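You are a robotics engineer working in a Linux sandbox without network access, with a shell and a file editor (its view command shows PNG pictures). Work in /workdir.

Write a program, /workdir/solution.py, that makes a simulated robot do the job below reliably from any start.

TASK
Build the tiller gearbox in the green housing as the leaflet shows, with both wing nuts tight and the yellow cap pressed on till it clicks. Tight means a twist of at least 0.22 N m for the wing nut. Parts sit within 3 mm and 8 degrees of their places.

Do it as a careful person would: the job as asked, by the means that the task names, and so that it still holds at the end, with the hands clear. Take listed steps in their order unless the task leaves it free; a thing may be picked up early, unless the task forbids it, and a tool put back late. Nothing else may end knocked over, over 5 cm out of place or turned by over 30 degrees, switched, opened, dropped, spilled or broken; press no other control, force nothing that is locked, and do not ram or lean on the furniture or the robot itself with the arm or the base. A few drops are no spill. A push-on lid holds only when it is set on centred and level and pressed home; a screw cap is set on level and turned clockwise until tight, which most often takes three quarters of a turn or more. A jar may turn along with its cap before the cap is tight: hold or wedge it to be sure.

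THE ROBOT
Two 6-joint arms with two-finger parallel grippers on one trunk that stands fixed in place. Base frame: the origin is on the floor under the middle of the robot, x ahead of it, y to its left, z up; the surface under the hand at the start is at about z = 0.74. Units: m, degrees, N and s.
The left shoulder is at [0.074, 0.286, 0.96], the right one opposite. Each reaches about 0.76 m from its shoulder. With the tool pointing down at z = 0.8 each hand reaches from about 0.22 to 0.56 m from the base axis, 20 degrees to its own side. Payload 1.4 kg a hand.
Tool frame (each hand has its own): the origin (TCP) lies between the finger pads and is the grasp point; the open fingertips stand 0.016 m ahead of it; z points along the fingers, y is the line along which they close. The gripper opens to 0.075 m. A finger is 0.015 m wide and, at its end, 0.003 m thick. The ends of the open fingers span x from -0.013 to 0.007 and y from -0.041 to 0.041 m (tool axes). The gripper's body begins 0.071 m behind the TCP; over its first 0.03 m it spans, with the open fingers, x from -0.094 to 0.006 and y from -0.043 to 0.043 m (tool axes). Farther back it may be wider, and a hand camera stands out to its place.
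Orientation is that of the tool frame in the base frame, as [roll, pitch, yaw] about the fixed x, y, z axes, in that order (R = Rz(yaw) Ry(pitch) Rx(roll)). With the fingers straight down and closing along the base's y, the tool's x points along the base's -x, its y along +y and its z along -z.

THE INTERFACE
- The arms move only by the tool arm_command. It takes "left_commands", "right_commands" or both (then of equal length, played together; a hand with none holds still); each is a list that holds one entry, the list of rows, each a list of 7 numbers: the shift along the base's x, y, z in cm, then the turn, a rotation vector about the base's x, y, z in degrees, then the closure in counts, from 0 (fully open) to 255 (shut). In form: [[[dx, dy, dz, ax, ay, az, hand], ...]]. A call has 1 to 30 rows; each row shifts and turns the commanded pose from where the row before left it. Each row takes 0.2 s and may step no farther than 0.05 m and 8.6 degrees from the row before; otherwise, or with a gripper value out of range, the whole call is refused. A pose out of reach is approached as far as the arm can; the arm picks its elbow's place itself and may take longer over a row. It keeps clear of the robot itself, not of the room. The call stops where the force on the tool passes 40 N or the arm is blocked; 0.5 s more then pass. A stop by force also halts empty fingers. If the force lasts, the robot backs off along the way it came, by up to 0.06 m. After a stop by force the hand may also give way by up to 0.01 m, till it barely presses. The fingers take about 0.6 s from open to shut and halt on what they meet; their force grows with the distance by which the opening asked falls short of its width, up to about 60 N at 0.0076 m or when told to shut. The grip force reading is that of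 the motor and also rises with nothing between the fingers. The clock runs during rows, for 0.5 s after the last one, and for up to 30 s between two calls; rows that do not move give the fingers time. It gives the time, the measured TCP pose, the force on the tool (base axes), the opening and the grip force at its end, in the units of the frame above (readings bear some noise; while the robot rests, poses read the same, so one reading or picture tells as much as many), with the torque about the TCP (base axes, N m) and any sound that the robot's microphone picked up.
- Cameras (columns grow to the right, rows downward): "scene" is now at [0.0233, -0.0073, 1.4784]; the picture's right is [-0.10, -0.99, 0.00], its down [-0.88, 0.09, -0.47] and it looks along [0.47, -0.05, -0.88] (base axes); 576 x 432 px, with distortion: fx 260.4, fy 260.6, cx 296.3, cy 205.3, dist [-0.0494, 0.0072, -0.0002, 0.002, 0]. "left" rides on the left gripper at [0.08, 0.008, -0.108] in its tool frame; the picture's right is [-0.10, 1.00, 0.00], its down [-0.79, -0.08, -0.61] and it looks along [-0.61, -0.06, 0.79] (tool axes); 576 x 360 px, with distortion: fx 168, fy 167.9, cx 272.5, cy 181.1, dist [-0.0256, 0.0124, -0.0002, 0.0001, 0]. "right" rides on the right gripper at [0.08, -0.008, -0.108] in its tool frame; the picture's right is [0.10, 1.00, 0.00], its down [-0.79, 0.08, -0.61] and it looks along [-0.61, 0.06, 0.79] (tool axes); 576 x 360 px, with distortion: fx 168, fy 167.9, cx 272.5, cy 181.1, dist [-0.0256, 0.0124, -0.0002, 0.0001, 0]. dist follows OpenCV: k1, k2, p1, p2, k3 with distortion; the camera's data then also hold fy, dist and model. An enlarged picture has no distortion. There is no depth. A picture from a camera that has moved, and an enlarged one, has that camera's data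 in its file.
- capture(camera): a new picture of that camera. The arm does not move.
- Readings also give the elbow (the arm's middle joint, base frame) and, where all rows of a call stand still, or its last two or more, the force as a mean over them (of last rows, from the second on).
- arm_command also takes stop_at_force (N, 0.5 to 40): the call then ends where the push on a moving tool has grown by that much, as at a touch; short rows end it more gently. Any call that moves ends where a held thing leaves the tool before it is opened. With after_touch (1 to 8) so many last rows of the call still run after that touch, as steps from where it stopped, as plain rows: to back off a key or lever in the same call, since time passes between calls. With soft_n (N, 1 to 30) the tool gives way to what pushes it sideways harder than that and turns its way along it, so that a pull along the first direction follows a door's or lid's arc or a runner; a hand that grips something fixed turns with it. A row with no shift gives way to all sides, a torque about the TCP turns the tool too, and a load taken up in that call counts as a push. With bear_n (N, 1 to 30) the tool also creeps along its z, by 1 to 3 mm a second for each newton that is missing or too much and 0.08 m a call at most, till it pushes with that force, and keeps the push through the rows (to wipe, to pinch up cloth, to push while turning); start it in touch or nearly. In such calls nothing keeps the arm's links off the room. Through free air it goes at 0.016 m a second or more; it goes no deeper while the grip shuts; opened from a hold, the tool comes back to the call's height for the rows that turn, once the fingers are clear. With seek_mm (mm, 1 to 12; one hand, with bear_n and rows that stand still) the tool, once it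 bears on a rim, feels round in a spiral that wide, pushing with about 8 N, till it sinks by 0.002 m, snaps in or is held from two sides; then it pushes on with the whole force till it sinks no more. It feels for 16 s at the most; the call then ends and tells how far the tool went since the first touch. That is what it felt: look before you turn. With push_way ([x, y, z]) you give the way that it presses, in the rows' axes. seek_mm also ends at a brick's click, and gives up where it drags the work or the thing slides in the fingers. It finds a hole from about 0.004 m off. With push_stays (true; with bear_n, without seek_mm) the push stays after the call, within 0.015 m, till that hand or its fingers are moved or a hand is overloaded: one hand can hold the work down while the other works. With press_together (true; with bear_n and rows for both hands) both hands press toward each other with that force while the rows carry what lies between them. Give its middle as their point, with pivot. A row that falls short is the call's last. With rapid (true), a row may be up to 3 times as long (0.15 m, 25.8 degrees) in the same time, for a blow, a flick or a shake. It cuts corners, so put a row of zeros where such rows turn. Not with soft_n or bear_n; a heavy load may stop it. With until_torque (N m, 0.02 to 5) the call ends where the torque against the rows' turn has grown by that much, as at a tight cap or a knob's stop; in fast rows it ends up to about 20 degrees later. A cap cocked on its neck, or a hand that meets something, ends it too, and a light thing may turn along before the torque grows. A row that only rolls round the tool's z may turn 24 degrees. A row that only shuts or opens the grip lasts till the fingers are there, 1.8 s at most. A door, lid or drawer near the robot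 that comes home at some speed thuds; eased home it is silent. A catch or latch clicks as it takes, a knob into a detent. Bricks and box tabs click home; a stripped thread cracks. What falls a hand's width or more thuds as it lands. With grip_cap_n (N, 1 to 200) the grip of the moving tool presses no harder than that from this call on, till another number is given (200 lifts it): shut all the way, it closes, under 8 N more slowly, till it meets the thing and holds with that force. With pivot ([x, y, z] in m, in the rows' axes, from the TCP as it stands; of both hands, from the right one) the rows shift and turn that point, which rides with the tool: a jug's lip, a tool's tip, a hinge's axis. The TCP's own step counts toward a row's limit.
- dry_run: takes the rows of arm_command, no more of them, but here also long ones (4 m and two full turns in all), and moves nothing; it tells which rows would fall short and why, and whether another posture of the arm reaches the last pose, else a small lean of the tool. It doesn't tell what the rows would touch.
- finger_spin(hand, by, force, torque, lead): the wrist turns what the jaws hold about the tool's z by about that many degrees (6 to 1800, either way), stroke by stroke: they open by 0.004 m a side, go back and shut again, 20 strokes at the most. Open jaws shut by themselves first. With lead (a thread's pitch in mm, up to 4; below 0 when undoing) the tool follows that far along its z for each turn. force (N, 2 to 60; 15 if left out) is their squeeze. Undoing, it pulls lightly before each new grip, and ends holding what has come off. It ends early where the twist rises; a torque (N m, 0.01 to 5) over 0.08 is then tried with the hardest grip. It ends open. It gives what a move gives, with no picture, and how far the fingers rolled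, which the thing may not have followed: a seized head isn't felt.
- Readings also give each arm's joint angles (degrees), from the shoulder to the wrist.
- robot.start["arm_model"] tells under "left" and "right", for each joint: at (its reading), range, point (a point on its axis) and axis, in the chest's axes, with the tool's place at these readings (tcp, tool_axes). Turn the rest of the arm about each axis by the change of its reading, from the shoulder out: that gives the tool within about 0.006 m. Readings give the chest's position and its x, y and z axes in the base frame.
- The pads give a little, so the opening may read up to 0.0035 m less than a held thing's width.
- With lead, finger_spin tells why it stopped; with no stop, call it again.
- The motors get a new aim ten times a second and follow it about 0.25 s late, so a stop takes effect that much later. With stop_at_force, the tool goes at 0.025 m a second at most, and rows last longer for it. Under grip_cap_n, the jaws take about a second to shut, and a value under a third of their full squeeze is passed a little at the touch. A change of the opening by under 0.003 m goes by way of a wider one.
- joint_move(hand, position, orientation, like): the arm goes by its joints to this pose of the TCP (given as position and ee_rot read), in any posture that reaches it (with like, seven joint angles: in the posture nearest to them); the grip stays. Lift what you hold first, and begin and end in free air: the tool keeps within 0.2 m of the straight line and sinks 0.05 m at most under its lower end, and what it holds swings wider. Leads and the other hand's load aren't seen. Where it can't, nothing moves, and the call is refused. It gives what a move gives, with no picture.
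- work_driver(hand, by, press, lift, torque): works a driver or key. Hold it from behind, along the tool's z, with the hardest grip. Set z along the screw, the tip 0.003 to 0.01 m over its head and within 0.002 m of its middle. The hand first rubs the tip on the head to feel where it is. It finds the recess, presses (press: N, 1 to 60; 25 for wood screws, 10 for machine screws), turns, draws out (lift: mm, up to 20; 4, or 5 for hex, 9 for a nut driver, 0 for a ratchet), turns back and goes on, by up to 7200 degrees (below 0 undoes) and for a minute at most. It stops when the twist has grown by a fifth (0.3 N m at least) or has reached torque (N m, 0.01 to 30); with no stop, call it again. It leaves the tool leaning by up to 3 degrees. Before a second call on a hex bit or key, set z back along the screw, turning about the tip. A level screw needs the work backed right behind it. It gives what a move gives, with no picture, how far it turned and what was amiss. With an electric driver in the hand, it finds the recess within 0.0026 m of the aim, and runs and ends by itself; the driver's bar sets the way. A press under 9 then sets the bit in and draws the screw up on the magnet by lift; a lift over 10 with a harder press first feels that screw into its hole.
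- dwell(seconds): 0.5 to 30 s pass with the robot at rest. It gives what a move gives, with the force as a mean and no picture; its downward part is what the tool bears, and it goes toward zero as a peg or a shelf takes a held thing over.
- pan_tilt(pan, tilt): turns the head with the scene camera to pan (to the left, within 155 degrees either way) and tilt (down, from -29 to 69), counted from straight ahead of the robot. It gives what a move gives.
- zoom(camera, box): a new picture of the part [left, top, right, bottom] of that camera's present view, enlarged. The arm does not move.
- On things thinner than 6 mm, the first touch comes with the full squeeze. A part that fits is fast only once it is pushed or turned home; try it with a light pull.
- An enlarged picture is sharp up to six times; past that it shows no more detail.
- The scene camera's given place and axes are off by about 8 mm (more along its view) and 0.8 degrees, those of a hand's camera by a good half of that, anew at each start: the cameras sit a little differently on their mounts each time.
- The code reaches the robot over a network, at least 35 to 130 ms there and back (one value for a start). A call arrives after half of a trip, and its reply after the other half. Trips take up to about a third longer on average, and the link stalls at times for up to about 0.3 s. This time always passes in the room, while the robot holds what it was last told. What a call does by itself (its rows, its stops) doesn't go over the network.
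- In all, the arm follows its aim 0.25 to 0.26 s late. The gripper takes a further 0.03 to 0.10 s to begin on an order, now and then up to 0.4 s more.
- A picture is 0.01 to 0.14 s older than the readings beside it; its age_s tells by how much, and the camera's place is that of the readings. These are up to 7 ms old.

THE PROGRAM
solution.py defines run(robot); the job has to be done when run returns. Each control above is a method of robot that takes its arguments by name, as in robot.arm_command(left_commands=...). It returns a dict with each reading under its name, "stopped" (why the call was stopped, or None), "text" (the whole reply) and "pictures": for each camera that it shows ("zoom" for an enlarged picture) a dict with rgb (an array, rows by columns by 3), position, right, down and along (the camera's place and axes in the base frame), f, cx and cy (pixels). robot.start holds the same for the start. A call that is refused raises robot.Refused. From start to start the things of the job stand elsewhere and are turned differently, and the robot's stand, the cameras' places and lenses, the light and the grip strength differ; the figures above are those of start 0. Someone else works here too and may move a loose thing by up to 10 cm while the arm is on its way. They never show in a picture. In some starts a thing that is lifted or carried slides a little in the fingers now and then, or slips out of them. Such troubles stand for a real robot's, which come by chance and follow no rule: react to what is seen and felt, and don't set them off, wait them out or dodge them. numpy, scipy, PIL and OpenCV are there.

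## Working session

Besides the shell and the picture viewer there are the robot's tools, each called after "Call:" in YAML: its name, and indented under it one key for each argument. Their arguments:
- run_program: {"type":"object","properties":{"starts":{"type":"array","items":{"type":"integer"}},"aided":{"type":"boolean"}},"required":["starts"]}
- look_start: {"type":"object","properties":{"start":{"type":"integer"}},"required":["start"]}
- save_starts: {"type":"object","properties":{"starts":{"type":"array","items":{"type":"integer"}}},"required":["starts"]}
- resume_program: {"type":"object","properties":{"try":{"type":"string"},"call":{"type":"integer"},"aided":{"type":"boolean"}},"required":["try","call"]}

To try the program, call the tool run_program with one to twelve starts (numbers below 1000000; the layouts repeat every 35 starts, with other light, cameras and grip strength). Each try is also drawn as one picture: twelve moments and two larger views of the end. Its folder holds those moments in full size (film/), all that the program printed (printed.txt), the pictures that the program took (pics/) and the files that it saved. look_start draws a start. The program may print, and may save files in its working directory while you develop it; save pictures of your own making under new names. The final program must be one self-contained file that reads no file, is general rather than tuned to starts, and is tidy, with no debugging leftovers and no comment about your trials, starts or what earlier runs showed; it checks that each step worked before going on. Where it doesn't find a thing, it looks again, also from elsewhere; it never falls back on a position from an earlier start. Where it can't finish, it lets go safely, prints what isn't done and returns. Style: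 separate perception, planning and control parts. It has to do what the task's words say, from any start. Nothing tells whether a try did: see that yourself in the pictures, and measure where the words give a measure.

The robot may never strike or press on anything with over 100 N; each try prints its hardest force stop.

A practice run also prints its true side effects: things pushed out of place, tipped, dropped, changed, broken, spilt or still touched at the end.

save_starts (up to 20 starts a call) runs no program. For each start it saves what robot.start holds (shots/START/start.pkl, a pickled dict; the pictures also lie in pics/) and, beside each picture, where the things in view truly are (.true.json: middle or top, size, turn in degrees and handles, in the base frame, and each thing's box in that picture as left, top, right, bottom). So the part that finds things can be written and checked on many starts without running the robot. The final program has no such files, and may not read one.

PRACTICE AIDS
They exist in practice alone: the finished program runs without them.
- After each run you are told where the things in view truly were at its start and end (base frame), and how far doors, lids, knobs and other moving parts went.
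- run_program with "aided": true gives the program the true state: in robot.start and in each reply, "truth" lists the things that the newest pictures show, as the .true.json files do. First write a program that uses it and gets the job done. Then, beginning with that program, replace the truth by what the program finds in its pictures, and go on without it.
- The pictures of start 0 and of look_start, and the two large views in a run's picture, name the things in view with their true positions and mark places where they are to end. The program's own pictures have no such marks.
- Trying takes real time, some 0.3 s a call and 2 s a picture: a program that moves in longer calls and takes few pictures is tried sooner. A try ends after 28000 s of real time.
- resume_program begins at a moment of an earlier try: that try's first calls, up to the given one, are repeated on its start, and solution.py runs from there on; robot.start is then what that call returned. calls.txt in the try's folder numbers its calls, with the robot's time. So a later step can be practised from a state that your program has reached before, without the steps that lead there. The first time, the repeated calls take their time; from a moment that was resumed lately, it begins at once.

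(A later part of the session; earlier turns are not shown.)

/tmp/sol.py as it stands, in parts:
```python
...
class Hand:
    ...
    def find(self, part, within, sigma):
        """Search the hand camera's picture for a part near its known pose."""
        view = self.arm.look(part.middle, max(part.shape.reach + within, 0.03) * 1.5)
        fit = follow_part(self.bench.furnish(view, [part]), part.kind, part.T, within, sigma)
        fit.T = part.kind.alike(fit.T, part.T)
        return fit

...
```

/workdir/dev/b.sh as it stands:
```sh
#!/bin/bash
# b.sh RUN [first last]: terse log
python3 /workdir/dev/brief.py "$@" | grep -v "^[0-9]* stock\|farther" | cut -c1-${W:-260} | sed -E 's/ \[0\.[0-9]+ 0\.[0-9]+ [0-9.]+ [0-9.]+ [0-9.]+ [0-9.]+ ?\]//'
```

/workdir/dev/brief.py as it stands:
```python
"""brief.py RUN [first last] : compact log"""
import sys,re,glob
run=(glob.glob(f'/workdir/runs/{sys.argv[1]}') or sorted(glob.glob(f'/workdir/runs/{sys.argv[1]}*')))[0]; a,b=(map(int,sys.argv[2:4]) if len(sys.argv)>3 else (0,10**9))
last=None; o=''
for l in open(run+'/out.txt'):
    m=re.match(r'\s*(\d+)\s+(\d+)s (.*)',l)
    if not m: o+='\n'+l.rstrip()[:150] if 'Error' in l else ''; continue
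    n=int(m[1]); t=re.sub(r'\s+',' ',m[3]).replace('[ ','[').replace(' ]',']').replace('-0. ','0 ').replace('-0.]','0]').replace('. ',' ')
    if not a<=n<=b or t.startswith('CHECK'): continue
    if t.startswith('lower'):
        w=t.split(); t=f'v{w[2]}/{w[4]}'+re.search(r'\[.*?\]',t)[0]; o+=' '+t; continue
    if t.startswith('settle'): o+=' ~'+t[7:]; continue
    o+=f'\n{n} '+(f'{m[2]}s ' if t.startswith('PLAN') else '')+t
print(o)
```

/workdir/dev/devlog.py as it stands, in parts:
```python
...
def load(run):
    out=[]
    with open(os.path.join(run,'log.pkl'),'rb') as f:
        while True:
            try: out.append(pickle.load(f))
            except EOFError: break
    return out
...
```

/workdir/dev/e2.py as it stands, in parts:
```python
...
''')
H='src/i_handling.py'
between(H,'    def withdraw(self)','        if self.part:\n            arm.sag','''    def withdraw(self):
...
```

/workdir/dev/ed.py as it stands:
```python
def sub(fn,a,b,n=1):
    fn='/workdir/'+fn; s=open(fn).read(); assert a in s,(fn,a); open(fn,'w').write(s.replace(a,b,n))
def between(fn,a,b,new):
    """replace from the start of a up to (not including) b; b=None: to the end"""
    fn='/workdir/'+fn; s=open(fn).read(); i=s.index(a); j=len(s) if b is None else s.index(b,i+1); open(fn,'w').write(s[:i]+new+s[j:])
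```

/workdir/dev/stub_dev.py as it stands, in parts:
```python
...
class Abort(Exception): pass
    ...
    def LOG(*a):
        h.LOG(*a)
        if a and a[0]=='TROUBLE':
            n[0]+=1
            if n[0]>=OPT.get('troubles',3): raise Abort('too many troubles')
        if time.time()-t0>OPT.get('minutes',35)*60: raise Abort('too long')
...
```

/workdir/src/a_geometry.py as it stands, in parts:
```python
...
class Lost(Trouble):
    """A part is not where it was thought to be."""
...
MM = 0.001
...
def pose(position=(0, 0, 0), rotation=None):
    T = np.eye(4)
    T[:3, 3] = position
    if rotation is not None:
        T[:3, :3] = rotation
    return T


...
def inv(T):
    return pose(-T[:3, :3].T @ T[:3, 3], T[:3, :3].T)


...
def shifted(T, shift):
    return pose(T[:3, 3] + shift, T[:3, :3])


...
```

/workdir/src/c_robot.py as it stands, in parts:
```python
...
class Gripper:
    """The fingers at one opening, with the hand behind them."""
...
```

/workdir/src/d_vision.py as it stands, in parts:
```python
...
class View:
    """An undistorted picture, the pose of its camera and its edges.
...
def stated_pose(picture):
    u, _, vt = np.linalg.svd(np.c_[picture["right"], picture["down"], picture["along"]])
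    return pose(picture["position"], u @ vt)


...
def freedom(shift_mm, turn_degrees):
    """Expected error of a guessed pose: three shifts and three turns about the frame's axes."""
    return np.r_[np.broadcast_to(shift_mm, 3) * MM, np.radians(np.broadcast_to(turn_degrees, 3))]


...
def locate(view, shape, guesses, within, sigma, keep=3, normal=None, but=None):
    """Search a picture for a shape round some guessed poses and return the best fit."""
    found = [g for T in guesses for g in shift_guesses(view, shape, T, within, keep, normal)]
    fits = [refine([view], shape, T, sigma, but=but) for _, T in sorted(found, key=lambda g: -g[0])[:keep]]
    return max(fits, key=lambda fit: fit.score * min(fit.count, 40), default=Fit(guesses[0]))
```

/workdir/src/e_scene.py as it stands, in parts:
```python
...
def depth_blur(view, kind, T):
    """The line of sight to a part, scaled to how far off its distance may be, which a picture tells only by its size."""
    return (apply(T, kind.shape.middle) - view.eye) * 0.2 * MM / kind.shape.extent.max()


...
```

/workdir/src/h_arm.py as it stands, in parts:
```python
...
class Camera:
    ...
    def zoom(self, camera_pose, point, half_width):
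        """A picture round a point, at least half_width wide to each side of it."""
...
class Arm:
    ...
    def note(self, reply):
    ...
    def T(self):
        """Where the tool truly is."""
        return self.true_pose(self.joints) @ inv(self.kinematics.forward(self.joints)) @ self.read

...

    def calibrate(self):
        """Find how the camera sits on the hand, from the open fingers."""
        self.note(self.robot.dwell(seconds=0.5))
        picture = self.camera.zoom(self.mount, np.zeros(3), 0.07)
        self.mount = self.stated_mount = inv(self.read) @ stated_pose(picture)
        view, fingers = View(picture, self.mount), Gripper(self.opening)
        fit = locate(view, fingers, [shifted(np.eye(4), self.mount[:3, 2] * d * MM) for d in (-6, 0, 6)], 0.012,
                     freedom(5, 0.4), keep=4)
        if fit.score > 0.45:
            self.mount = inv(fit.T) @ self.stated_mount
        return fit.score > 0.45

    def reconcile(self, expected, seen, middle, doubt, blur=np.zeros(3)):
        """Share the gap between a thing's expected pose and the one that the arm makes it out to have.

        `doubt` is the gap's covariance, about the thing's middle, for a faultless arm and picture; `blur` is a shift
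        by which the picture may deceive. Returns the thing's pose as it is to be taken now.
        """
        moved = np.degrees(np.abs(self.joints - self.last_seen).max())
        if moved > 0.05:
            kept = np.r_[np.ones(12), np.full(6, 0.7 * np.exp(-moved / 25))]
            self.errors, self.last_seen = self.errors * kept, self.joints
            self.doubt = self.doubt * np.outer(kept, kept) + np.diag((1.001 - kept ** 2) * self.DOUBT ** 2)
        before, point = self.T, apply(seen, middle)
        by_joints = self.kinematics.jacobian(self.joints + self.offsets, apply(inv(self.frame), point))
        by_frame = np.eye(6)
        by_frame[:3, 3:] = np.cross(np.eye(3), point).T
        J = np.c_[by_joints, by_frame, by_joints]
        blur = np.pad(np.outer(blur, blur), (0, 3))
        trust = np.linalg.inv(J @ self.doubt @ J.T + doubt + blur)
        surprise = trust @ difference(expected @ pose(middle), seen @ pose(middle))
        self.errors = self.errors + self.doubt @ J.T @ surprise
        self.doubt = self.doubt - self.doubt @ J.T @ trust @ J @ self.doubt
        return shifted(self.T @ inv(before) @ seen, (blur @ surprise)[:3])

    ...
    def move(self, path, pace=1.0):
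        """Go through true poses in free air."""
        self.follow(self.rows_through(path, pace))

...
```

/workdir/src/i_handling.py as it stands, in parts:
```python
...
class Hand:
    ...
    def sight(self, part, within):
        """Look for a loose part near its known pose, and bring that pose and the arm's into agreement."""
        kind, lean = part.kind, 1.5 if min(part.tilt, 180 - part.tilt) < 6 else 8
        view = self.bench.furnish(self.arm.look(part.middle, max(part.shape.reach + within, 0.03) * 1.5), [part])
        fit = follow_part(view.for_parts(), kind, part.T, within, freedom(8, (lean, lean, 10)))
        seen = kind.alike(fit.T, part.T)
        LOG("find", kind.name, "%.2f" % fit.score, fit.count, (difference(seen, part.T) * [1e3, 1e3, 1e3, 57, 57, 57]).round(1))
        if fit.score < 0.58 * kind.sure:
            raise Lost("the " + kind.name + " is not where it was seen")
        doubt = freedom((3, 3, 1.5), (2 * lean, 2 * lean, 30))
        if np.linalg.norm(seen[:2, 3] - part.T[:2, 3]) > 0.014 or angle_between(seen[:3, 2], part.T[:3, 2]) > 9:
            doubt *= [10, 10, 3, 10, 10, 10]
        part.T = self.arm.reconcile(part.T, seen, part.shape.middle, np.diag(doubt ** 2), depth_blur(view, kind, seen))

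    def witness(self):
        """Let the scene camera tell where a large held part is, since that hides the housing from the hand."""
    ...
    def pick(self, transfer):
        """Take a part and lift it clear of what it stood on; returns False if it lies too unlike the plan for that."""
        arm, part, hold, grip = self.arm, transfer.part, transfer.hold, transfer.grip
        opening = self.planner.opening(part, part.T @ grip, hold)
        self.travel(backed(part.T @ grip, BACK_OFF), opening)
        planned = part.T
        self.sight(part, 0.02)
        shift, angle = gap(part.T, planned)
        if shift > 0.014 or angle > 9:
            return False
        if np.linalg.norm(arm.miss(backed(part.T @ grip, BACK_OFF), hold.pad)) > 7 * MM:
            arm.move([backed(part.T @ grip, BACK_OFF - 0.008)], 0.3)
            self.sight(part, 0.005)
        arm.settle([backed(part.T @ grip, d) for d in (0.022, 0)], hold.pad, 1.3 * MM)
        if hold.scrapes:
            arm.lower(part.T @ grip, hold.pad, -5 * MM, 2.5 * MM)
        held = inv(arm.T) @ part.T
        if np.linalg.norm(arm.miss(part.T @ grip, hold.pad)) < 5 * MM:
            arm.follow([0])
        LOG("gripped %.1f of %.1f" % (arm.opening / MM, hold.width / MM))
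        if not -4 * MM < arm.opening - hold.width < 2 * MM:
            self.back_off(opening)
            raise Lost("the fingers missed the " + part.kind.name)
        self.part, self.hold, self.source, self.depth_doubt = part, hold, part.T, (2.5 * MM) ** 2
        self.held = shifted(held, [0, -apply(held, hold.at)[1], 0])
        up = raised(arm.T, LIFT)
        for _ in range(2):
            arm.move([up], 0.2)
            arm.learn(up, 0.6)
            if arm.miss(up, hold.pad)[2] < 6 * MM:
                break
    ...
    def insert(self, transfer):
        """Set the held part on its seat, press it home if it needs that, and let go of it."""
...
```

View /workdir/view/a.png

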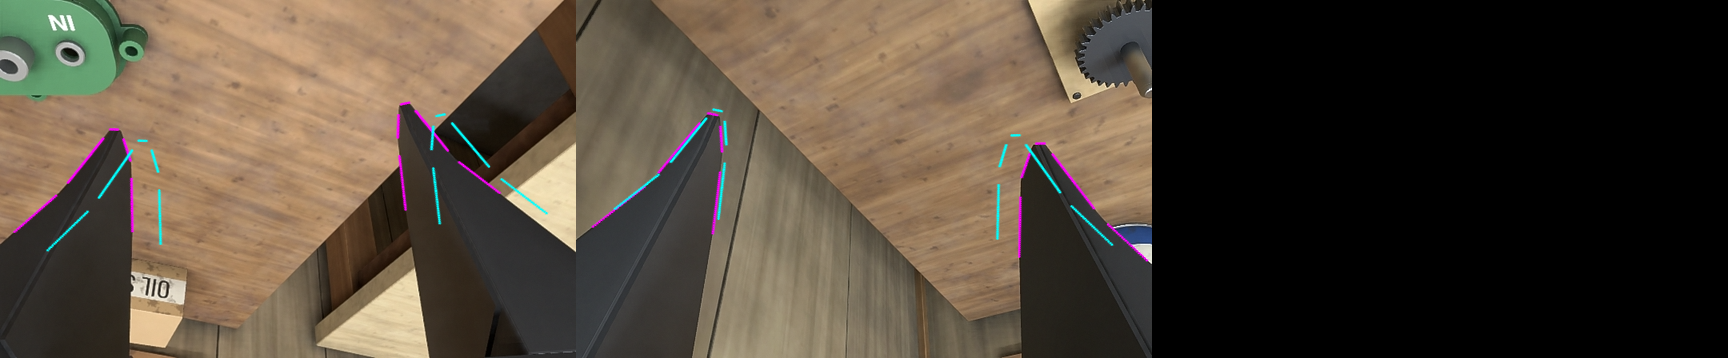

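```bash
cd /workdir; cat src/e_scene.py
```

```text
# ======================================================================================
# Perception: what lies where
# ======================================================================================

class Thing:
    """Something on the bench. Parts have a kind, and the eye from which they were found; `seat` is set once they are built in."""

    def __init__(self, shape, T, kind=None, score=1.0, eye=None):
        self.shape, self.T, self.kind, self.score, self.eye = shape, T, kind, score, eye
        self.seat = None

    @property
    def middle(self):
        return apply(self.T, self.shape.middle)

    @property
    def tilt(self):
        return angle_between(self.T[:3, 2], UP)

    @property
    def weight(self):
        """How much of a picture a part explains."""
        return (self.score / self.kind.sure - 0.6) * np.sqrt(self.shape.reach)

    def overlaps(self, other):
        near = self.kind is not GASKET and np.linalg.norm(other.middle - self.middle) < 0.009
        return near or clearance(apply(other.T, other.kind.skin), [self], floor=0) < -2.5 * MM

    def box(self, margin=0.0):
        """The lowest and the highest corner of an upright box round the thing."""
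        half = np.abs(self.T[:3, :3]) @ np.r_[self.shape.extent, (self.shape.top - self.shape.bottom) / 2] + margin
        return self.middle - half, self.middle + half


def clearance(points, things, room=0.0, enough=0.012, floor=TABLE_Z):
    """How far each set of points stays from the table and from things, less the room each point needs."""
    least, reach = np.minimum(points[..., 2] - floor - room, enough), enough + np.max(room)
    x, y, z = flat = np.ascontiguousarray(np.moveaxis(points, -1, 0))
    span = flat.reshape(3, -1).min(1, initial=9), flat.reshape(3, -1).max(1, initial=-9)
    for thing in things:
        low, high = thing.box(reach)
        if (low < span[1]).all() and (high > span[0]).all():
            near = np.nonzero((z < high[2]) & (x > low[0]) & (x < high[0]) & (y > low[1]) & (y < high[1]))
            distance = thing.shape.distance(apply(inv(thing.T), points[near]), reach)
            least[near] = np.minimum(least[near], distance - np.broadcast_to(room, least.shape)[near])
    return least.min(-1)


def seeds(view, things):
    """Pixels at which something shows that is none of the known things, each with its strength."""
    scale = view.scale_at(view.on_level(view.size / 2, TABLE_Z)) * MM
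    small = view.reduced(round(scale / 1.6, 1))
    scale *= small.f / view.f
    free = np.ones(small.rgb.shape[:2], np.uint8)
    for thing in things:
        for u, v in small.edges_of(thing.shape, thing.T, thing.T)[1]:
            cv2.circle(free, (round(u), round(v)), round(2.5 * scale), 0, -1)
        for s in thing.shape.solids:
            if not s.half.any() or thing.shape in (COVER.shape, LEAFLET):
                rims = np.vstack([s.rim(s.r + 2 * MM, z, 5 * MM)[0] for z in (s.z0, s.z1)])
                cv2.fillConvexPoly(free, cv2.convexHull(small.project(apply(thing.T, rims)).astype(np.int32)), 0)
    for shape, T in view.blockers:
        if isinstance(shape, Gripper):
            for points in shape.corners:
                cv2.fillConvexPoly(free, cv2.convexHull(small.project(apply(T, points)).astype(np.int32)), 0)
    free = cv2.erode(free, np.ones((3, 3)))
    xx, xy, yy = (cv2.GaussianBlur((a * b).sum(2) * free, (0, 0), 4 * scale)
                  for a, b in ((small.gx, small.gx), (small.gx, small.gy), (small.gy, small.gy)))
    corner = np.sqrt(np.maximum(xx + yy - np.hypot(xx - yy, 2 * xy), 0) / 2)
    peaks = np.argwhere((corner == ndimage.maximum_filter(corner, round(22 * scale))) & (corner > 3.3))
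    return [(corner[v, u], (np.array([u, v]) + 0.5) * view.f / small.f - 0.5) for v, u in peaks]


def attitudes(kind, tilt):
    """The orientations to try for a part whose axis leans by tilt."""
    level = tilt in (0, 180)
    step = np.degrees((4.5 if kind.plain is kind.shape else 8) * MM / kind.shape.reach)
    headings = [0] if level else np.arange(0, 180 if kind is DOWEL and tilt == 90 else 360, step)
    spins = [0] if kind.period < 90 else np.arange(0, kind.period, step) if level else (70, 110) if tilt == 90 else [90]
    return [turn(UP, a) @ turn([0, 1, 0], tilt) @ turn(UP, spin) for a in headings for spin in spins]


def fit_part(views, kind, T, sigma, but=None, spans=(4, 3, 2)):
    """Refine a part's pose. Gears and lying nuts are tried at several turns, a dowel also beside its misleading gleam."""
    starts = [T]
    if kind is DOWEL:
        middle = apply(T, kind.shape.middle)
        side = unit(np.cross(T[:3, 2], middle - views[0].eye))
        starts += [shifted(turned_about(T, middle, turn(UP, a)), d * MM * side) for a in (-8, 8) for d in (-2.5, 0, 2.5)]
    elif kind.plain is not kind.shape:
        starts += [T @ spun(k * kind.period / 3) for k in (1, 2)]
    elif kind is NUT and abs(T[2, 2]) < 0.5:
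        starts += [T @ spun(spin) for spin in (-20, -10, 10, 20)]
    return max((refine(views, kind.shape, start, sigma, spans, but=but) for start in starts), key=lambda fit: fit.score)


def find_part(view, kind, guesses, within, sigma, but=None, keep=3, normal=UP):
    """Search a picture for a part round guessed poses: first in a coarse copy, then in full detail."""
    scale = view.scale_at(guesses[0][:3, 3]) * MM
    small = view.reduced(round(scale / (1.9 if kind.plain is kind.shape else 0.75), 1))
    fit = locate(small, kind.plain, guesses, within, sigma, keep, normal, but)
    if fit.score < 0.25 or small is view and kind is not DOWEL:
        return fit
    return fit_part([view], kind, fit.T, sigma, but, (int(np.clip(1.5 * view.f / small.f, 4, 8)), 3, 2))


def follow_part(view, kind, T, within, sigma):
    """Find a part that is at or near a known pose, and try it nearer and farther along the line of sight."""
    view = view.reduced(round(view.scale_at(T[:3, 3]) * MM / 4.2, 1))
    fit = fit_part([view], kind, T, sigma, spans=(8, 5, 3, 2))
    if fit.score < 0.58:
        fit = max(fit, find_part(view, kind, [T], within, sigma), key=lambda f: f.score)
    sight = unit(apply(fit.T, kind.shape.middle) - view.eye)
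    others = [refine([view], kind.shape, shifted(fit.T, sight * d * MM), sigma, (2, 2), fit.T) for d in (-2.5, 2.5)]
    return max([fit] + others, key=lambda f: f.score)


def find_large(view, kind, point, within):
    """Search a picture for the cover or the gasket round a point: level at first, and slanted if that fits badly."""
    sigma = freedom((10, 10, 2), (4, 4, 5))
    fit = locate(view, kind.shape, [pose(point, R) for R in attitudes(kind, 0)], within, sigma, keep=4, normal=UP)
    fit = max(fit, refine([view], kind.shape, fit.T @ spun(180), sigma), key=lambda f: f.score)
    for _ in range(2):
        if 0.12 < fit.score < 0.62:
            slants = [turn(turn(UP, way)[0], tilt) for way in range(0, 360, 45) for tilt in (7, 14, 24)]
            guesses = [pose(fit.T[:3, 3], R @ turn(UP, heading(fit.T[:3, 0]) + spin))
                       for R in slants for half in range(0, kind.period, 180) for spin in half + np.array([-5, 0, 5])]
            fit = max(fit, locate(view, kind.shape, guesses, 0.025, freedom(10, 8), keep=6, normal=UP), key=lambda f: f.score)
    return fit


def depth_blur(view, kind, T):
    """The line of sight to a part, scaled to how far off its distance may be, which a picture tells only by its size."""
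    return (apply(T, kind.shape.middle) - view.eye) * 0.2 * MM / kind.shape.extent.max()


def small_wheel(view, T):
    """The double gear's pose, turned so that it tells how the teeth of its small wheel stand."""
    fits = [refine([view], DOUBLE_TOP, T @ spun(spin), freedom((0.5, 0.5, 0.5), (1, 1, 6)), (4, 3, 2))
            for spin in np.arange(6) * 60 / 14]
    LOG("small wheel", [round(f.score, 2) for f in fits], fits[0].count)
    return max(fits, key=lambda f: f.score).T


class Bench:
    """All that is known to be on the bench."""

    FLAT = freedom((10, 10, 0.2), (0.1, 0.1, 3))

    def __init__(self, housing):
        self.housing = Thing(HOUSING, housing)
        self.fixed, self.parts, self.failures = [self.housing], [], []
        self.walls = [Thing(shape, housing @ pose(at)) for shape, at in
                      ((SIDE_WALL, (0.76, 0, 0)), (BACK_WALL, (0, 0.54, 0)), (STOCK, (0, 0.385, 0)))]

    @property
    def things(self):
        return self.fixed + self.parts

    @property
    def loose(self):
        return [part for part in self.parts if not part.seat]

    def assembly(self):
        """The housing with all that is built into it, in the housing's frame."""
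        built = [(part.kind, inv(self.housing.T) @ part.T) for part in self.parts if part.seat]
        return Group([(HOUSING, np.eye(4))] + [(kind.shape, T) for kind, T in built if kind in LARGE_KINDS],
                     [(kind.shape, T) for kind, T in built if kind not in LARGE_KINDS])

    def missing(self, kind):
        return kind.count - sum(part.kind is kind for part in self.parts)

    def forget(self, part):
        """Drop a part that was not where it was thought to be; what is seen there again is trusted less."""
        if part in self.parts:
            self.parts.remove(part)
            self.failures.append(part.middle)

    def filled(self, seat):
        return any(part.seat is seat for part in self.parts)

    def furnish(self, view, but=()):
        """Tell a view what may hide things in it."""
        view.blockers = [b for b in view.blockers if isinstance(b[0], Gripper)]
        view.blockers += [(thing.shape, thing.T) for thing in self.things if thing not in but]
        return view

    def on_bench(self, point):
        x, y = apply(inv(self.housing.T), point)[:2]
        return -0.56 < x < 0.62 and -0.3 < y < 0.28 and point[0] > (0.14 if abs(point[1]) < 0.44 else 0.21)

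    def on_housing(self, part):
        return bool((np.abs(apply(inv(self.housing.T), part.middle)[:2]) < (STUD_X * MM + 0.012, 0.07)).all())

    def hiding_places(self, finds, spots, thorough):
        """Where to look from close by: at doubtful finds, behind the housing, at some spots, and then all over."""
        behind = list(apply(self.housing.T, [(x, 0.07, 0.01) for x in (-0.07, 0.07)]))
        rows = [(x, y, TABLE_Z) for x in ((0.2, 0.37, 0.54, 0.68) if thorough else (0.2,)) for y in np.arange(0.25, -0.6, -0.2)]
        places = []
        for point in finds[:6] + behind + spots[:4] + list(np.array(rows)):
            if all(np.linalg.norm(point - other) > 0.07 for other in places):
                places.append(point)
        return places

    def rested(self, kind, T, view):
        """The pose slid along the line of sight until the part rests on something; None if it cannot be there."""
        points = apply(T, kind.skin)
        inward = (points.mean(0) - points) * [1, 1, 0]
        points += inward * np.minimum(2 * MM / np.linalg.norm(inward, axis=1, keepdims=True).clip(1e-6), 0.3)
        sight = view.eye - points.mean(0)
        for height in np.arange(0, 80, 1.5) * MM:
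            shift = sight / sight[2] * (TABLE_Z + height - points[:, 2].min())
            if clearance(points + shift, self.things) > -1.2 * MM and view.sees(points + shift + 3 * MM * unit(sight)).mean() > 0.25:
                on_leaflet = clearance(points + shift, [t for t in self.fixed if t.shape is LEAFLET], floor=0) < 4 * MM
                return None if on_leaflet else shifted(T, shift)
        return None

    def steady(self, kind, T):
        """Whether a part's middle lies over the points on which it rests."""
        points = apply(T, kind.skin)
        resting = points[clearance(points[:, None], self.things) < 0.8 * MM + 0.08 * kind.shape.reach] - apply(T, kind.shape.middle)
        sides = np.array([turn(UP, angle)[0] for angle in range(0, 360, 30)])
        return (resting @ sides.T).max(0, initial=-1).min() > -0.12 * kind.shape.reach

    def try_seed(self, view, kind, pixel, tilt):
        """The part of one kind that best explains a spot in a picture, or None."""
        (u, v), n = pixel.astype(int), int(0.016 * view.scale_at(view.on_level(pixel, TABLE_Z)))
        if view.paint(kind.shape.colour)[max(v - n, 0):v + n, max(u - n, 0):u + n].mean() < 0.008:
            return None
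        guesses = []
        for R in attitudes(kind, tilt):
            height = -((kind.skin - kind.shape.middle) @ R[2]).min()
            guesses.append(pose(view.on_level(pixel, TABLE_Z + 4 * MM + height) - R @ kind.shape.middle, R))
        lean = 1.5 if tilt in (0, 90, 180) else 10
        sigma = freedom((8, 8, 3), (lean, lean, 10))
        fit = find_part(view, kind, guesses, kind.shape.reach + 3 * MM, sigma, keep=3 if len(guesses) == 1 else 5)
        T = self.rested(kind, fit.T, view) if fit.score > 0.25 else None
        if T is None:
            return None
        fit = refine([view], kind.shape, T, sigma / 3, (3, 2))
        shown = fit.count / len(kind.shape.edges(apply(inv(fit.T), view.eye))[0])
        failures = sum(np.linalg.norm(place - apply(T, kind.shape.middle)) < 0.015 for place in self.failures)
        trust = min(1.0, 0.45 + shown) * (0.95 if tilt else 1) * (1 if self.steady(kind, T) else 0.7) * 0.8 ** failures
        return Thing(kind.shape, T, kind, fit.score * trust, view.eye)

    def open_seeds(self, views):
        """The unexplained spots on the bench, strongest first, each in the picture that shows it best."""
        found = []
        for view in views:
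            for strength, pixel in seeds(self.furnish(view), self.things):
                point = view.on_level(pixel, TABLE_Z + 0.02)
                offsets = [np.abs(v.project(point) / v.size - 0.5).max() for v in views]
                if self.on_bench(point) and np.abs(pixel / view.size - 0.5).max() < max(min(offsets) + 0.01, 0.3):
                    found.append((strength, view, pixel))
        return [seed[1:] for seed in sorted(found, key=lambda seed: -seed[0])]

    def mistaken(self, part):
        """Whether a find is a known part seen once more, or a dowel that is a stud, a bolt, or another part's bore or shaft."""
        def aside(points, through):
            return np.linalg.norm(np.cross(np.vstack(points) - part.eye, unit(through - part.eye)), axis=1).min()

        twins = [other.middle for other in self.parts if other.kind is part.kind and not other.overlaps(part)]
        if twins and aside(twins, part.middle) < 0.75 * part.shape.reach:
            return True
        decoys = [apply(self.housing.T, DECOYS)]
        decoys += [apply(other.T, np.linspace(0, other.shape.top, 15)[:, None] * UP) for other in self.parts if other.kind in SMALL_KINDS]
        return part.kind is DOWEL and min(aside(decoys, apply(part.T, z * UP)) for z in (0.012, 0.024)) < 6.5 * MM

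    def add(self, part, share):
        """Take a missing part for real if it scores that share of a sure find and outweighs what it overlaps."""
        if part not in self.parts and part.score > share * part.kind.sure and self.missing(part.kind) > 0 and not self.mistaken(part):
            rivals = [other for other in self.parts if other.overlaps(part)]
            if all(not other.seat and other.weight < 0.8 * part.weight for other in rivals):
                self.parts = [other for other in self.parts if other not in rivals] + [part]
        return part in self.parts

    def detect(self, views):
        """Add the small parts that the pictures clearly show, upright ones first; returns those that they may show."""
        doubtful, views = [], [self.furnish(view).for_parts([thing for thing in self.things if thing not in self.loose]) for view in views]
        for upright in (True, False):
            for view, pixel in self.open_seeds(views):
                spot = view.on_level(pixel, TABLE_Z + 0.012)
                if any(clearance(spot[None], [part], floor=0) < 4 * MM for part in self.loose if part.kind in SMALL_KINDS):
                    continue
                found = [self.try_seed(self.furnish(view), kind, pixel, tilt) for kind in SMALL_KINDS
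                         if self.missing(kind) > 0 for tilt in ((0,) if upright else kind.tilts + kind.slants)]
                found = sorted(filter(None, found), key=lambda part: -part.weight)
                if found and not self.add(found[0], 1):
                    doubtful += [part for part in found if part.score > 0.65 * part.kind.sure]
        return sorted((part for part in doubtful if not self.mistaken(part)), key=lambda part: -part.weight)

    def confirm(self, view, doubtful):
        """Score doubtful finds anew by a picture from another side, and add those that it bears out."""
        view = self.furnish(view).for_parts([thing for thing in self.things if thing not in self.loose])
        for part in doubtful:
            if self.missing(part.kind) > 0 and part not in self.parts and view.sees(part.middle[None] + 0.01 * UP)[0]:
                fit = follow_part(view, part.kind, part.T, 0.012, freedom(5, 3))
                LOG("confirm", part.kind.name, part.middle, "t%.0f %.2f %.2f" % (part.tilt, part.score, fit.score))
                part.score = 0.6 * (part.score + min(fit.score, 1.3 * part.score))
        for part in sorted(doubtful, key=lambda part: -part.weight):
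            self.add(part, 1)

    def detect_large(self, views, kind):
        """Add the cover or the gasket: it is looked for beside the rack first, and then all over the pictures."""
        near = apply(self.housing.T, (-0.3, -0.12 if kind is GASKET else 0.12, 0.017 if kind is GASKET else 0))
        searches = [(views[0], near, 0.13)] + [(view, view.on_level(view.size / 2, near[2]), 0.33) for view in views]
        for view, point, within in searches:
            view = self.furnish(view).for_parts()
            fit = find_large(view, kind, point, within)
            T = self.rested(kind, fit.T, view) if fit.score > 0.45 and fit.count > 150 else None
            if T is not None:
                return self.parts.append(Thing(kind.shape, T, kind, fit.score, view.eye))


class Survey:
    """Finds out with the scene camera what is on the bench."""

    TILES = [(x, y, TABLE_Z + 0.01) for x in (0.25, 0.44, 0.65) for y in (0.44, 0.21, -0.02, -0.25, -0.48)]

    def __init__(self, head):
        self.head = head
        self.bench = bench = Bench(self.find_housing())
        housing, (left, right) = bench.housing.T, self.wide_views()
        for shape, view, at in ((BOARD, right, (0.286, -0.015, 0)), (RACK, left, (-0.3, -0.12, 0))):
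            fit = locate(view, shape, [housing @ pose(at) @ spun(a) for a in (-3, 0, 3)], 0.12, bench.FLAT, normal=UP)
            bench.fixed += [Thing(shape, fit.T)] if fit.score > 0.3 else []
        leaning = pose(rotation=turn([1, 0, 0], 62)) @ pose((0, 0.148, 0))
        guesses = [housing @ pose((0, 0.24, 0), turn(UP, a)) @ leaning for a in range(-12, 13, 2)]
        view = head.look(apply(housing, (0, 0.25, 0.1)), 0.42)
        fit = locate(view, LEAFLET, guesses, 0.25, freedom((10, 10, 1), (2, 2, 3)), normal=UP)
        LOG("housing", housing[:3, 3], "%.1f" % heading(housing[:3, 0]), "leaflet %.2f" % fit.score, apply(inv(housing), fit.T[:3, 3]), len(bench.fixed))
        bench.fixed += [Thing(LEAFLET, fit.T if fit.score > 0.5 else guesses[6]), Thing(ROBOT, pose(TABLE_Z * UP))]

    def find_housing(self):
        for y in (0, 0.2, -0.2):
            middle = np.array([0.43, y, TABLE_Z])
            guesses = [pose(middle, turn(UP, a - 90)) for a in (-8, -4, 0, 4, 8)]
            fit = locate(self.head.look(middle, 0.3), HOUSING, guesses, 0.2, freedom(10, 2), normal=UP)
            fit = refine([self.head.look(fit.T[:3, 3] + 0.02 * UP, 0.15)], HOUSING, fit.T, freedom(10, 2), (10, 6, 3, 2))
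            if fit.score > 0.5:
                return self.head.level(fit.T)
        raise Trouble("the housing is not in sight")

    def wide_views(self):
        return [self.head.look(apply(self.bench.housing.T, (x, 0, 0.01)), 0.36) for x in (-0.25, 0.25)]

    def look_round(self):
        """Find anew the parts that are not on the housing; returns doubtful finds, and spots that nothing explains."""
        bench = self.bench
        before, bench.parts = bench.loose, [part for part in bench.parts if part.seat or bench.on_housing(part)]
        wide = self.wide_views() if bench.missing(COVER) else []
        for kind in LARGE_KINDS:
            if wide and bench.missing(kind):
                bench.detect_large(wide, kind)
        tiles = [self.head.look(point, 0.16) for point in self.TILES]
        doubtful = bench.detect(tiles)
        for part in before:
            bench.add(part, 0.65)
        return doubtful, [view.on_level(pixel, TABLE_Z + 0.01) for view, pixel in bench.open_seeds(tiles)]
```

```bash
cd /workdir; python3 - <<'E'
import sys; sys.path.insert(0,'dev')
from ed import *
between('src/h_arm.py','    def calibrate(self):','    def reconcile(','''    def calibrate(self):
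        """Find how the camera sits on the hand, from the open fingers; against another ground if they do not show well."""
        best = Fit(np.eye(4), 0.45)
        for way in ((0.07, 0, 0), (0.05, -0.06 * np.sign(self.home[1, 3]), 0), None):
            self.note(self.robot.dwell(seconds=0.5))
            picture = self.camera.zoom(self.mount, np.zeros(3), 0.07)
            self.stated_mount = inv(self.read) @ stated_pose(picture)
            guesses = [pose(self.stated_mount[:3, 2] * depth * MM) for depth in range(-32, 33, 4)]
            fit = locate(View(picture, self.stated_mount), Gripper(self.opening), guesses, 0.018, freedom(8, 0.5), keep=6)
            best = max(best, fit, key=lambda fit: fit.score)
            LOG("calibrate %.2f" % fit.score, (fit.T[:3, 3] / MM).round(1))
            if best.score > 0.68 or way is None:
                break
            self.move([shifted(self.T, way)])
        self.mount = inv(best.T) @ self.stated_mount

''')
sub('src/i_handling.py','''        """Look for a loose part near its known pose, and bring that pose and the arm's into agreement."""''','''        """Look for a loose part near its known pose, and bring that pose and the arm's into agreement; tells if it is plain to see."""''')
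sub('src/i_handling.py','''np.diag(doubt ** 2), depth_blur(view, kind, seen))
''','''np.diag(doubt ** 2), depth_blur(view, kind, seen))
        return fit.score > 1.2 * kind.sure
''')
sub('src/i_handling.py','''        self.sight(part, 0.02)
        shift''','''        plain = self.sight(part, 0.02)
        shift''')
sub('src/i_handling.py','''            raise Lost("the fingers missed the " + part.kind.name)''','''            raise (Trouble if plain else Lost)("the fingers missed the " + part.kind.name)''')
E
cat src/a_geometry.py | sed -n 1,60p; echo '{"troubles": 5, "minutes": 45}' > dev/opt.json
```

```text
"""Assemble the tiller gearbox with a two-armed robot.

The program has five parts: geometry, the shapes of the things, perception, planning and control.
Lengths are in metres and poses are 4 x 4 matrices, unless a name says otherwise.
"""
import functools
import itertools

import cv2
import numpy as np
from scipy import ndimage
from scipy.spatial import ConvexHull
from scipy.spatial.transform import Rotation


class Trouble(Exception):
    """A step did not go as planned; the message says how."""


class Lost(Trouble):
    """A part is not where it was thought to be."""


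# ======================================================================================
# Geometry
# ======================================================================================

MM = 0.001
TABLE_Z = 0.74
UP = np.array([0.0, 0.0, 1.0])


def unit(v):
    return np.asarray(v, float) / max(np.linalg.norm(v), 1e-12)


def pose(position=(0, 0, 0), rotation=None):
    T = np.eye(4)
    T[:3, 3] = position
    if rotation is not None:
        T[:3, :3] = rotation
    return T


def rot(vector):
    """Rotation matrix of a rotation vector in radians."""
    return cv2.Rodrigues(np.asarray(vector, float))[0]


def turn(axis, degrees):
    return rot(unit(axis) * np.radians(degrees))


def rotvec(R):
    return Rotation.from_matrix(R).as_rotvec()


def inv(T):
    return pose(-T[:3, :3].T @ T[:3, 3], T[:3, :3].T)
```

Call:
run_program:
  starts: [19]

```text
start 19: the program ran to its end; ended at 944 s after 444 calls; force stops 0; side effects: none; picture: runs/040_start19/film.png
truly, at the start (base frame, m): flanged bush middle [0.259, 0.025, 0.751], turned 152.0 degrees; flanged bush middle [0.518, -0.044, 0.751], turned 152.0 degrees; flanged bush middle [0.532, -0.159, 0.751], turned 111.0 degrees; input pinion middle [0.514, 0.123, 0.78], turned -3.0 degrees; double gear middle [0.297, -0.206, 0.781], turned 116.0 degrees; output gear middle [0.419, -0.331, 0.793], turned 47.0 degrees; dowel pin middle [0.427, -0.138, 0.761], turned 55.0 degrees; dowel pin middle [0.208, -0.077, 0.752], turned -59.0 degrees; red housing gasket middle [0.25, 0.33, 0.758], turned -90.0 degrees; gear cover middle [0.443, 0.306, 0.761], turned -63.0 degrees; wing nut middle [0.173, 0.044, 0.749], turned -145.0 degrees; wing nut middle [0.53, 0.037, 0.749], turned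 57.0 degrees; yellow blanking cap middle [0.31, -0.321, 0.754], turned -180.0 degrees; gearbox leaflet middle [0.679, -0.039, 0.873], turned -90.0 degrees
truly, at the end (base frame, m): flanged bush middle [0.371, 0.08, 0.765], turned 168.0 degrees; input pinion middle [0.371, 0.08, 0.797], turned -165.0 degrees; double gear middle [0.37, 0.038, 0.789], turned 72.0 degrees; output gear middle [0.37, -0.008, 0.801], turned -3.0 degrees; dowel pin middle [0.425, 0.03, 0.786], turned -135.0 degrees; dowel pin middle [0.315, 0.03, 0.786], turned -176.0 degrees; red housing gasket middle [0.37, 0.031, 0.785], turned -90.0 degrees; gear cover middle [0.37, 0.031, 0.807], turned -90.0 degrees; wing nut middle [0.173, 0.044, 0.749], turned -145.0 degrees; wing nut middle [0.37, 0.126, 0.818], turned -125.0 degrees; yellow blanking cap middle [0.31, -0.321, 0.754], turned -180.0 degrees
At the right wing nut: the arm fell short of a pose.
At the right wing nut: the arm fell short of a pose.
At the right wing nut: the arm fell short of a pose.
At the right wing nut: the arm fell short of a pose.
At the right wing nut: the arm fell short of a pose.
()
         ~~^^
  File "solution.py", line 18, in <lambda>
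    h.guarded(lambda: g['run'](robot))
                      ~~~~~~~~^^^^^^^
  File "/workdir/src/j_job.py", line 102, in run
    while left and job.fill(left[0]):
                   ~~~~~~~~^^^^^^^^^
  File "/workdir/src/j_job.py", line 90, in fill
    LOG("TROUBLE", seat.name, trouble)
    ~~~^^^^^^^^^^^^^^^^^^^^^^^^^^^^^^^
  File "solution.py", line 14, in LOG
    if n[0]>=OPT.get('troubles',3): raise Abort('too many troubles')
                                    ^^^^^^^^^^^^^^^^^^^^^^^^^^^^^^^^
<run_path>.Abort: too many troubles
```

```bash
cd /workdir; dev/b.sh 040_start19 | grep -v "swing to" | grep -v "   nut" | cut -c1-200 | tail -42; python3 - <<'E'
import sys; sys.path.insert(0,'dev')
from devlog import load
for n,name,kw,r,dt in load('runs/040_start19'):
    if 'out of reach' in r.get('text',''):
        t=r['text']; k=t.find('out of reach'); print(n,t[max(0,k-200):k+300].replace('\n',' | ')); print(r['left_position'],r['left_ee_rot'],r['left_joint angles'],r['right_position'],r['right_ee_rot'],r['right_joint angles'])
E
```

```text
294 grope 3 [-0.8 2.2 -39.7] [0.2 -1 -0.7]
295 grope 4.5 [4.3 -1.8 -31.5] [-3 3.3 -3.2] v25.4/24.5[-0.6 0.7] v19.6/17.5[-0.6 1.1] v11.1/10.5[-0.6 1.8] v5.7/3.5[-0.7 1.9] v-1.1/-3.5[-1.1 0.4]
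302 fix 0.46 172 [-0.5 0.8 1.5 -0.2 -0.4 0]
302 check 0.57 483 [0.2 0 -1.2 -0.2 0.1 0.]
302 597s PLAN left wing nut left cost 4.4 wing nut [0.527 0.031 0.75] lean 4 
304 find wing nut 0.59 271 [4.8 -2.4 0.8 -0.5 1.2 -0.4] ~[-0.8 0.1 -0.6]
306 gripped 14.5 of 16.0
309 held wing nut 0.51 196 [-1.7 0 0.8 0.4 -1.5 -1.6]
312 held wing nut 0.49 183 [-0.8 -0.2 1.3 -0.1 2.1 -0.4]
313 fix 0.58 615 [-5.8 -1.7 0.7 -1.1 0.3 0.3] ~[20 -7.5 3.7] ~[10.2 -4.8 3.7] ~[4.9 -1.9 1.9] ~[3.4 -1.6 1.1]
318 held wing nut 0.50 180 [-0.6 0 1.1 -0.7 0.3 -1.]
319 fix 0.58 527 [1.2 -1.7 1.2 -0.8 -0.7 -0.1] v6.5/4.3[0.8 -1.1] v6.1/-2.7[-0.1 -1.9]
323 pull: rose 1.0 [0.7 -0.5 -6.6]
325  nut 0.60 [0.4 2.6 7.5] lag 2
330  nut 0.58 [-0.6 0.3 6.8] lag -0
333  nut 0.61 [-0.7 0.5 6.2] lag 1
336  nut 0.61 [-0.8 0.6 5.4] lag 0
339  nut 0.62 [-0.7 -0.4 5.] lag 0
342  nut 0.62 [-0.5 0.6 4.4] lag 0
345  nut 0.62 [-0.3 1 3.3] lag 1
348  nut 0.62 [-0.4 0.1 2.8] lag -0
351  nut 0.63 [-0.2 0.6 2.] lag 1
354  nut 0.60 [-0.7 0.7 1.4] lag 0
357  nut 0.61 [0 1.3 1.] lag 0
360  nut 0.62 [-0.8 0.9 0.6] lag 1
363  nut 0.61 [-0.1 1 -0.6] lag 0
364 HEARD None stopped in row 4 (left hand): the torque grew by the amount asked; the commanded pose is n
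366  nut 0.49 [-0.4 1.1 -0.7] lag 20
368  nut 0.63 [-0.4 1.4 -0.3] lag -0
369 HEARD None stopped in row 4 (left hand): the torque grew by the amount asked; the commanded pose is n
371  nut 0.61 [-1.9 -0.9 0.4] lag 2
371 756s PLAN right wing nut left cost 10.7 wing nut [0.163 0.042 0.75] lean 31 [0.428 0.295 0.74]
372 TROUBLE right wing nut the arm fell short of a pose
389 823s PLAN right wing nut left cost 16.8 wing nut [0.163 0.042 0.75] lean 31 [0.428 0.295 0.74]
390 TROUBLE right wing nut the arm fell short of a pose
407 912s PLAN right wing nut left cost 21.1 wing nut [0.163 0.042 0.75] lean 31 [0.428 0.295 0.74]
408 TROUBLE right wing nut the arm fell short of a pose
425 1005s PLAN right wing nut left cost 27.5 wing nut [0.163 0.042 0.75] lean 31 [0.428 0.295 0.74]
426 TROUBLE right wing nut the arm fell short of a pose
443 1096s PLAN right wing nut left cost 26.7 wing nut [0.163 0.042 0.75] lean 31 [0.428 0.295 0.74]
444 TROUBLE right wing nut the arm fell short of a pose
444 Traceback (most recent call last):
372 7, 0.5] | left_ft_torque: [0.02, -0.02, 0.0] | left_gripper_width: 0.0341 | left_grip_force: 0.0 | left_joint angles: [41.3, 22.1, 0.0, 114.3, 57.4, 63.8, 61.5] | left_elbow: [0.1483, 0.2169, 1.2054] | left hand out of reach, approached as far as the arm can: row 11 (row 11: the arm would meet the robot's body; short by 0.014 m and 0.0 degrees) | right_position: [0.2212, -0.4266, 1.0324] | right_ee_rot: [179.3, 17.9, 141.5] | right_ft_force: [0.3, 0.9, -0.1] | right_ft_torque: [0.01, -0.04, 0.0] | right_gripper_width
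[0.1856, 0.0461, 0.8733] [179.7, -29.4, -156.5] [41.3, 22.1, 0.0, 114.3, 57.4, 63.8, 61.5] [0.2212, -0.4266, 1.0324] [179.3, 17.9, 141.5] [-38.7, -20.0, 0.0, 108.5, 73.7, 89.2, -0.2]
390 4, -0.4] | left_ft_torque: [0.03, -0.01, 0.0] | left_gripper_width: 0.034 | left_grip_force: 0.1 | left_joint angles: [41.4, 23.4, 0.0, 113.7, 57.1, 63.2, 60.4] | left_elbow: [0.1534, 0.2178, 1.2022] | left hand out of reach, approached as far as the arm can: row 17 (row 17: the arm would meet the robot's body; short by 0.016 m and 0.0 degrees) | right_position: [0.2212, -0.4267, 1.0325] | right_ee_rot: [179.3, 17.9, 141.5] | right_ft_force: [0.0, 0.3, 0.4] | right_ft_torque: [-0.01, 0.0, -0.01] | right_gripper_width
[0.1859, 0.0431, 0.8703] [-179.8, -30.1, -157.7] [41.4, 23.4, 0.0, 113.7, 57.1, 63.2, 60.4] [0.2212, -0.4267, 1.0325] [179.3, 17.9, 141.5] [-38.7, -20.0, 0.0, 108.4, 73.7, 89.2, -0.2]
408 , 0.4] | left_ft_torque: [-0.02, 0.02, 0.01] | left_gripper_width: 0.0341 | left_grip_force: 0.0 | left_joint angles: [41.0, 22.5, 0.0, 114.1, 57.8, 63.7, 60.4] | left_elbow: [0.1527, 0.2203, 1.2047] | left hand out of reach, approached as far as the arm can: row 17 (row 17: the arm would meet the robot's body; short by 0.016 m and 0.0 degrees) | right_position: [0.2213, -0.4267, 1.0325] | right_ee_rot: [179.3, 17.9, 141.5] | right_ft_force: [0.6, 0.0, -0.5] | right_ft_torque: [-0.02, -0.02, 0.04] | right_gripper_wid
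[0.1852, 0.0478, 0.8726] [179.6, -29.8, -157.2] [41.0, 22.5, 0.0, 114.1, 57.8, 63.7, 60.4] [0.2213, -0.4267, 1.0325] [179.3, 17.9, 141.5] [-38.7, -20.0, 0.0, 108.4, 73.7, 89.2, -0.2]
426 , 1.2] | left_ft_torque: [0.04, 0.04, -0.01] | left_gripper_width: 0.0341 | left_grip_force: 0.0 | left_joint angles: [41.2, 22.2, 0.0, 114.9, 56.6, 63.5, 60.7] | left_elbow: [0.1501, 0.2242, 1.2032] | left hand out of reach, approached as far as the arm can: row 17 (row 17: the arm would meet the robot's body; short by 0.015 m and 0.0 degrees) | right_position: [0.2213, -0.4267, 1.0325] | right_ee_rot: [179.3, 17.8, 141.5] | right_ft_force: [0.2, 0.2, 0.6] | right_ft_torque: [0.03, 0.0, -0.03] | right_gripper_width:
[0.1849, 0.0465, 0.8707] [-179.6, -29.6, -157.3] [41.2, 22.2, 0.0, 114.9, 56.6, 63.5, 60.7] [0.2213, -0.4267, 1.0325] [179.3, 17.8, 141.5] [-38.7, -19.9, 0.0, 108.4, 73.7, 89.2, -0.2]
444 .5, 1.7] | left_ft_torque: [0.0, -0.02, 0.0] | left_gripper_width: 0.0342 | left_grip_force: 0.1 | left_joint angles: [41.4, 23.6, 0.0, 113.2, 57.8, 63.6, 60.6] | left_elbow: [0.1562, 0.2137, 1.2004] | left hand out of reach, approached as far as the arm can: row 17 (row 17: the arm would meet the robot's body; short by 0.013 m and 0.0 degrees) | right_position: [0.2213, -0.4267, 1.0325] | right_ee_rot: [179.3, 17.8, 141.5] | right_ft_force: [0.6, 0.1, -0.1] | right_ft_torque: [0.02, -0.02, 0.01] | right_gripper_widt
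[0.1866, 0.0439, 0.8706] [179.5, -29.9, -157.2] [41.4, 23.6, 0.0, 113.2, 57.8, 63.6, 60.6] [0.2213, -0.4267, 1.0325] [179.3, 17.8, 141.5] [-38.7, -19.9, 0.0, 108.4, 73.7, 89.2, -0.2]
```

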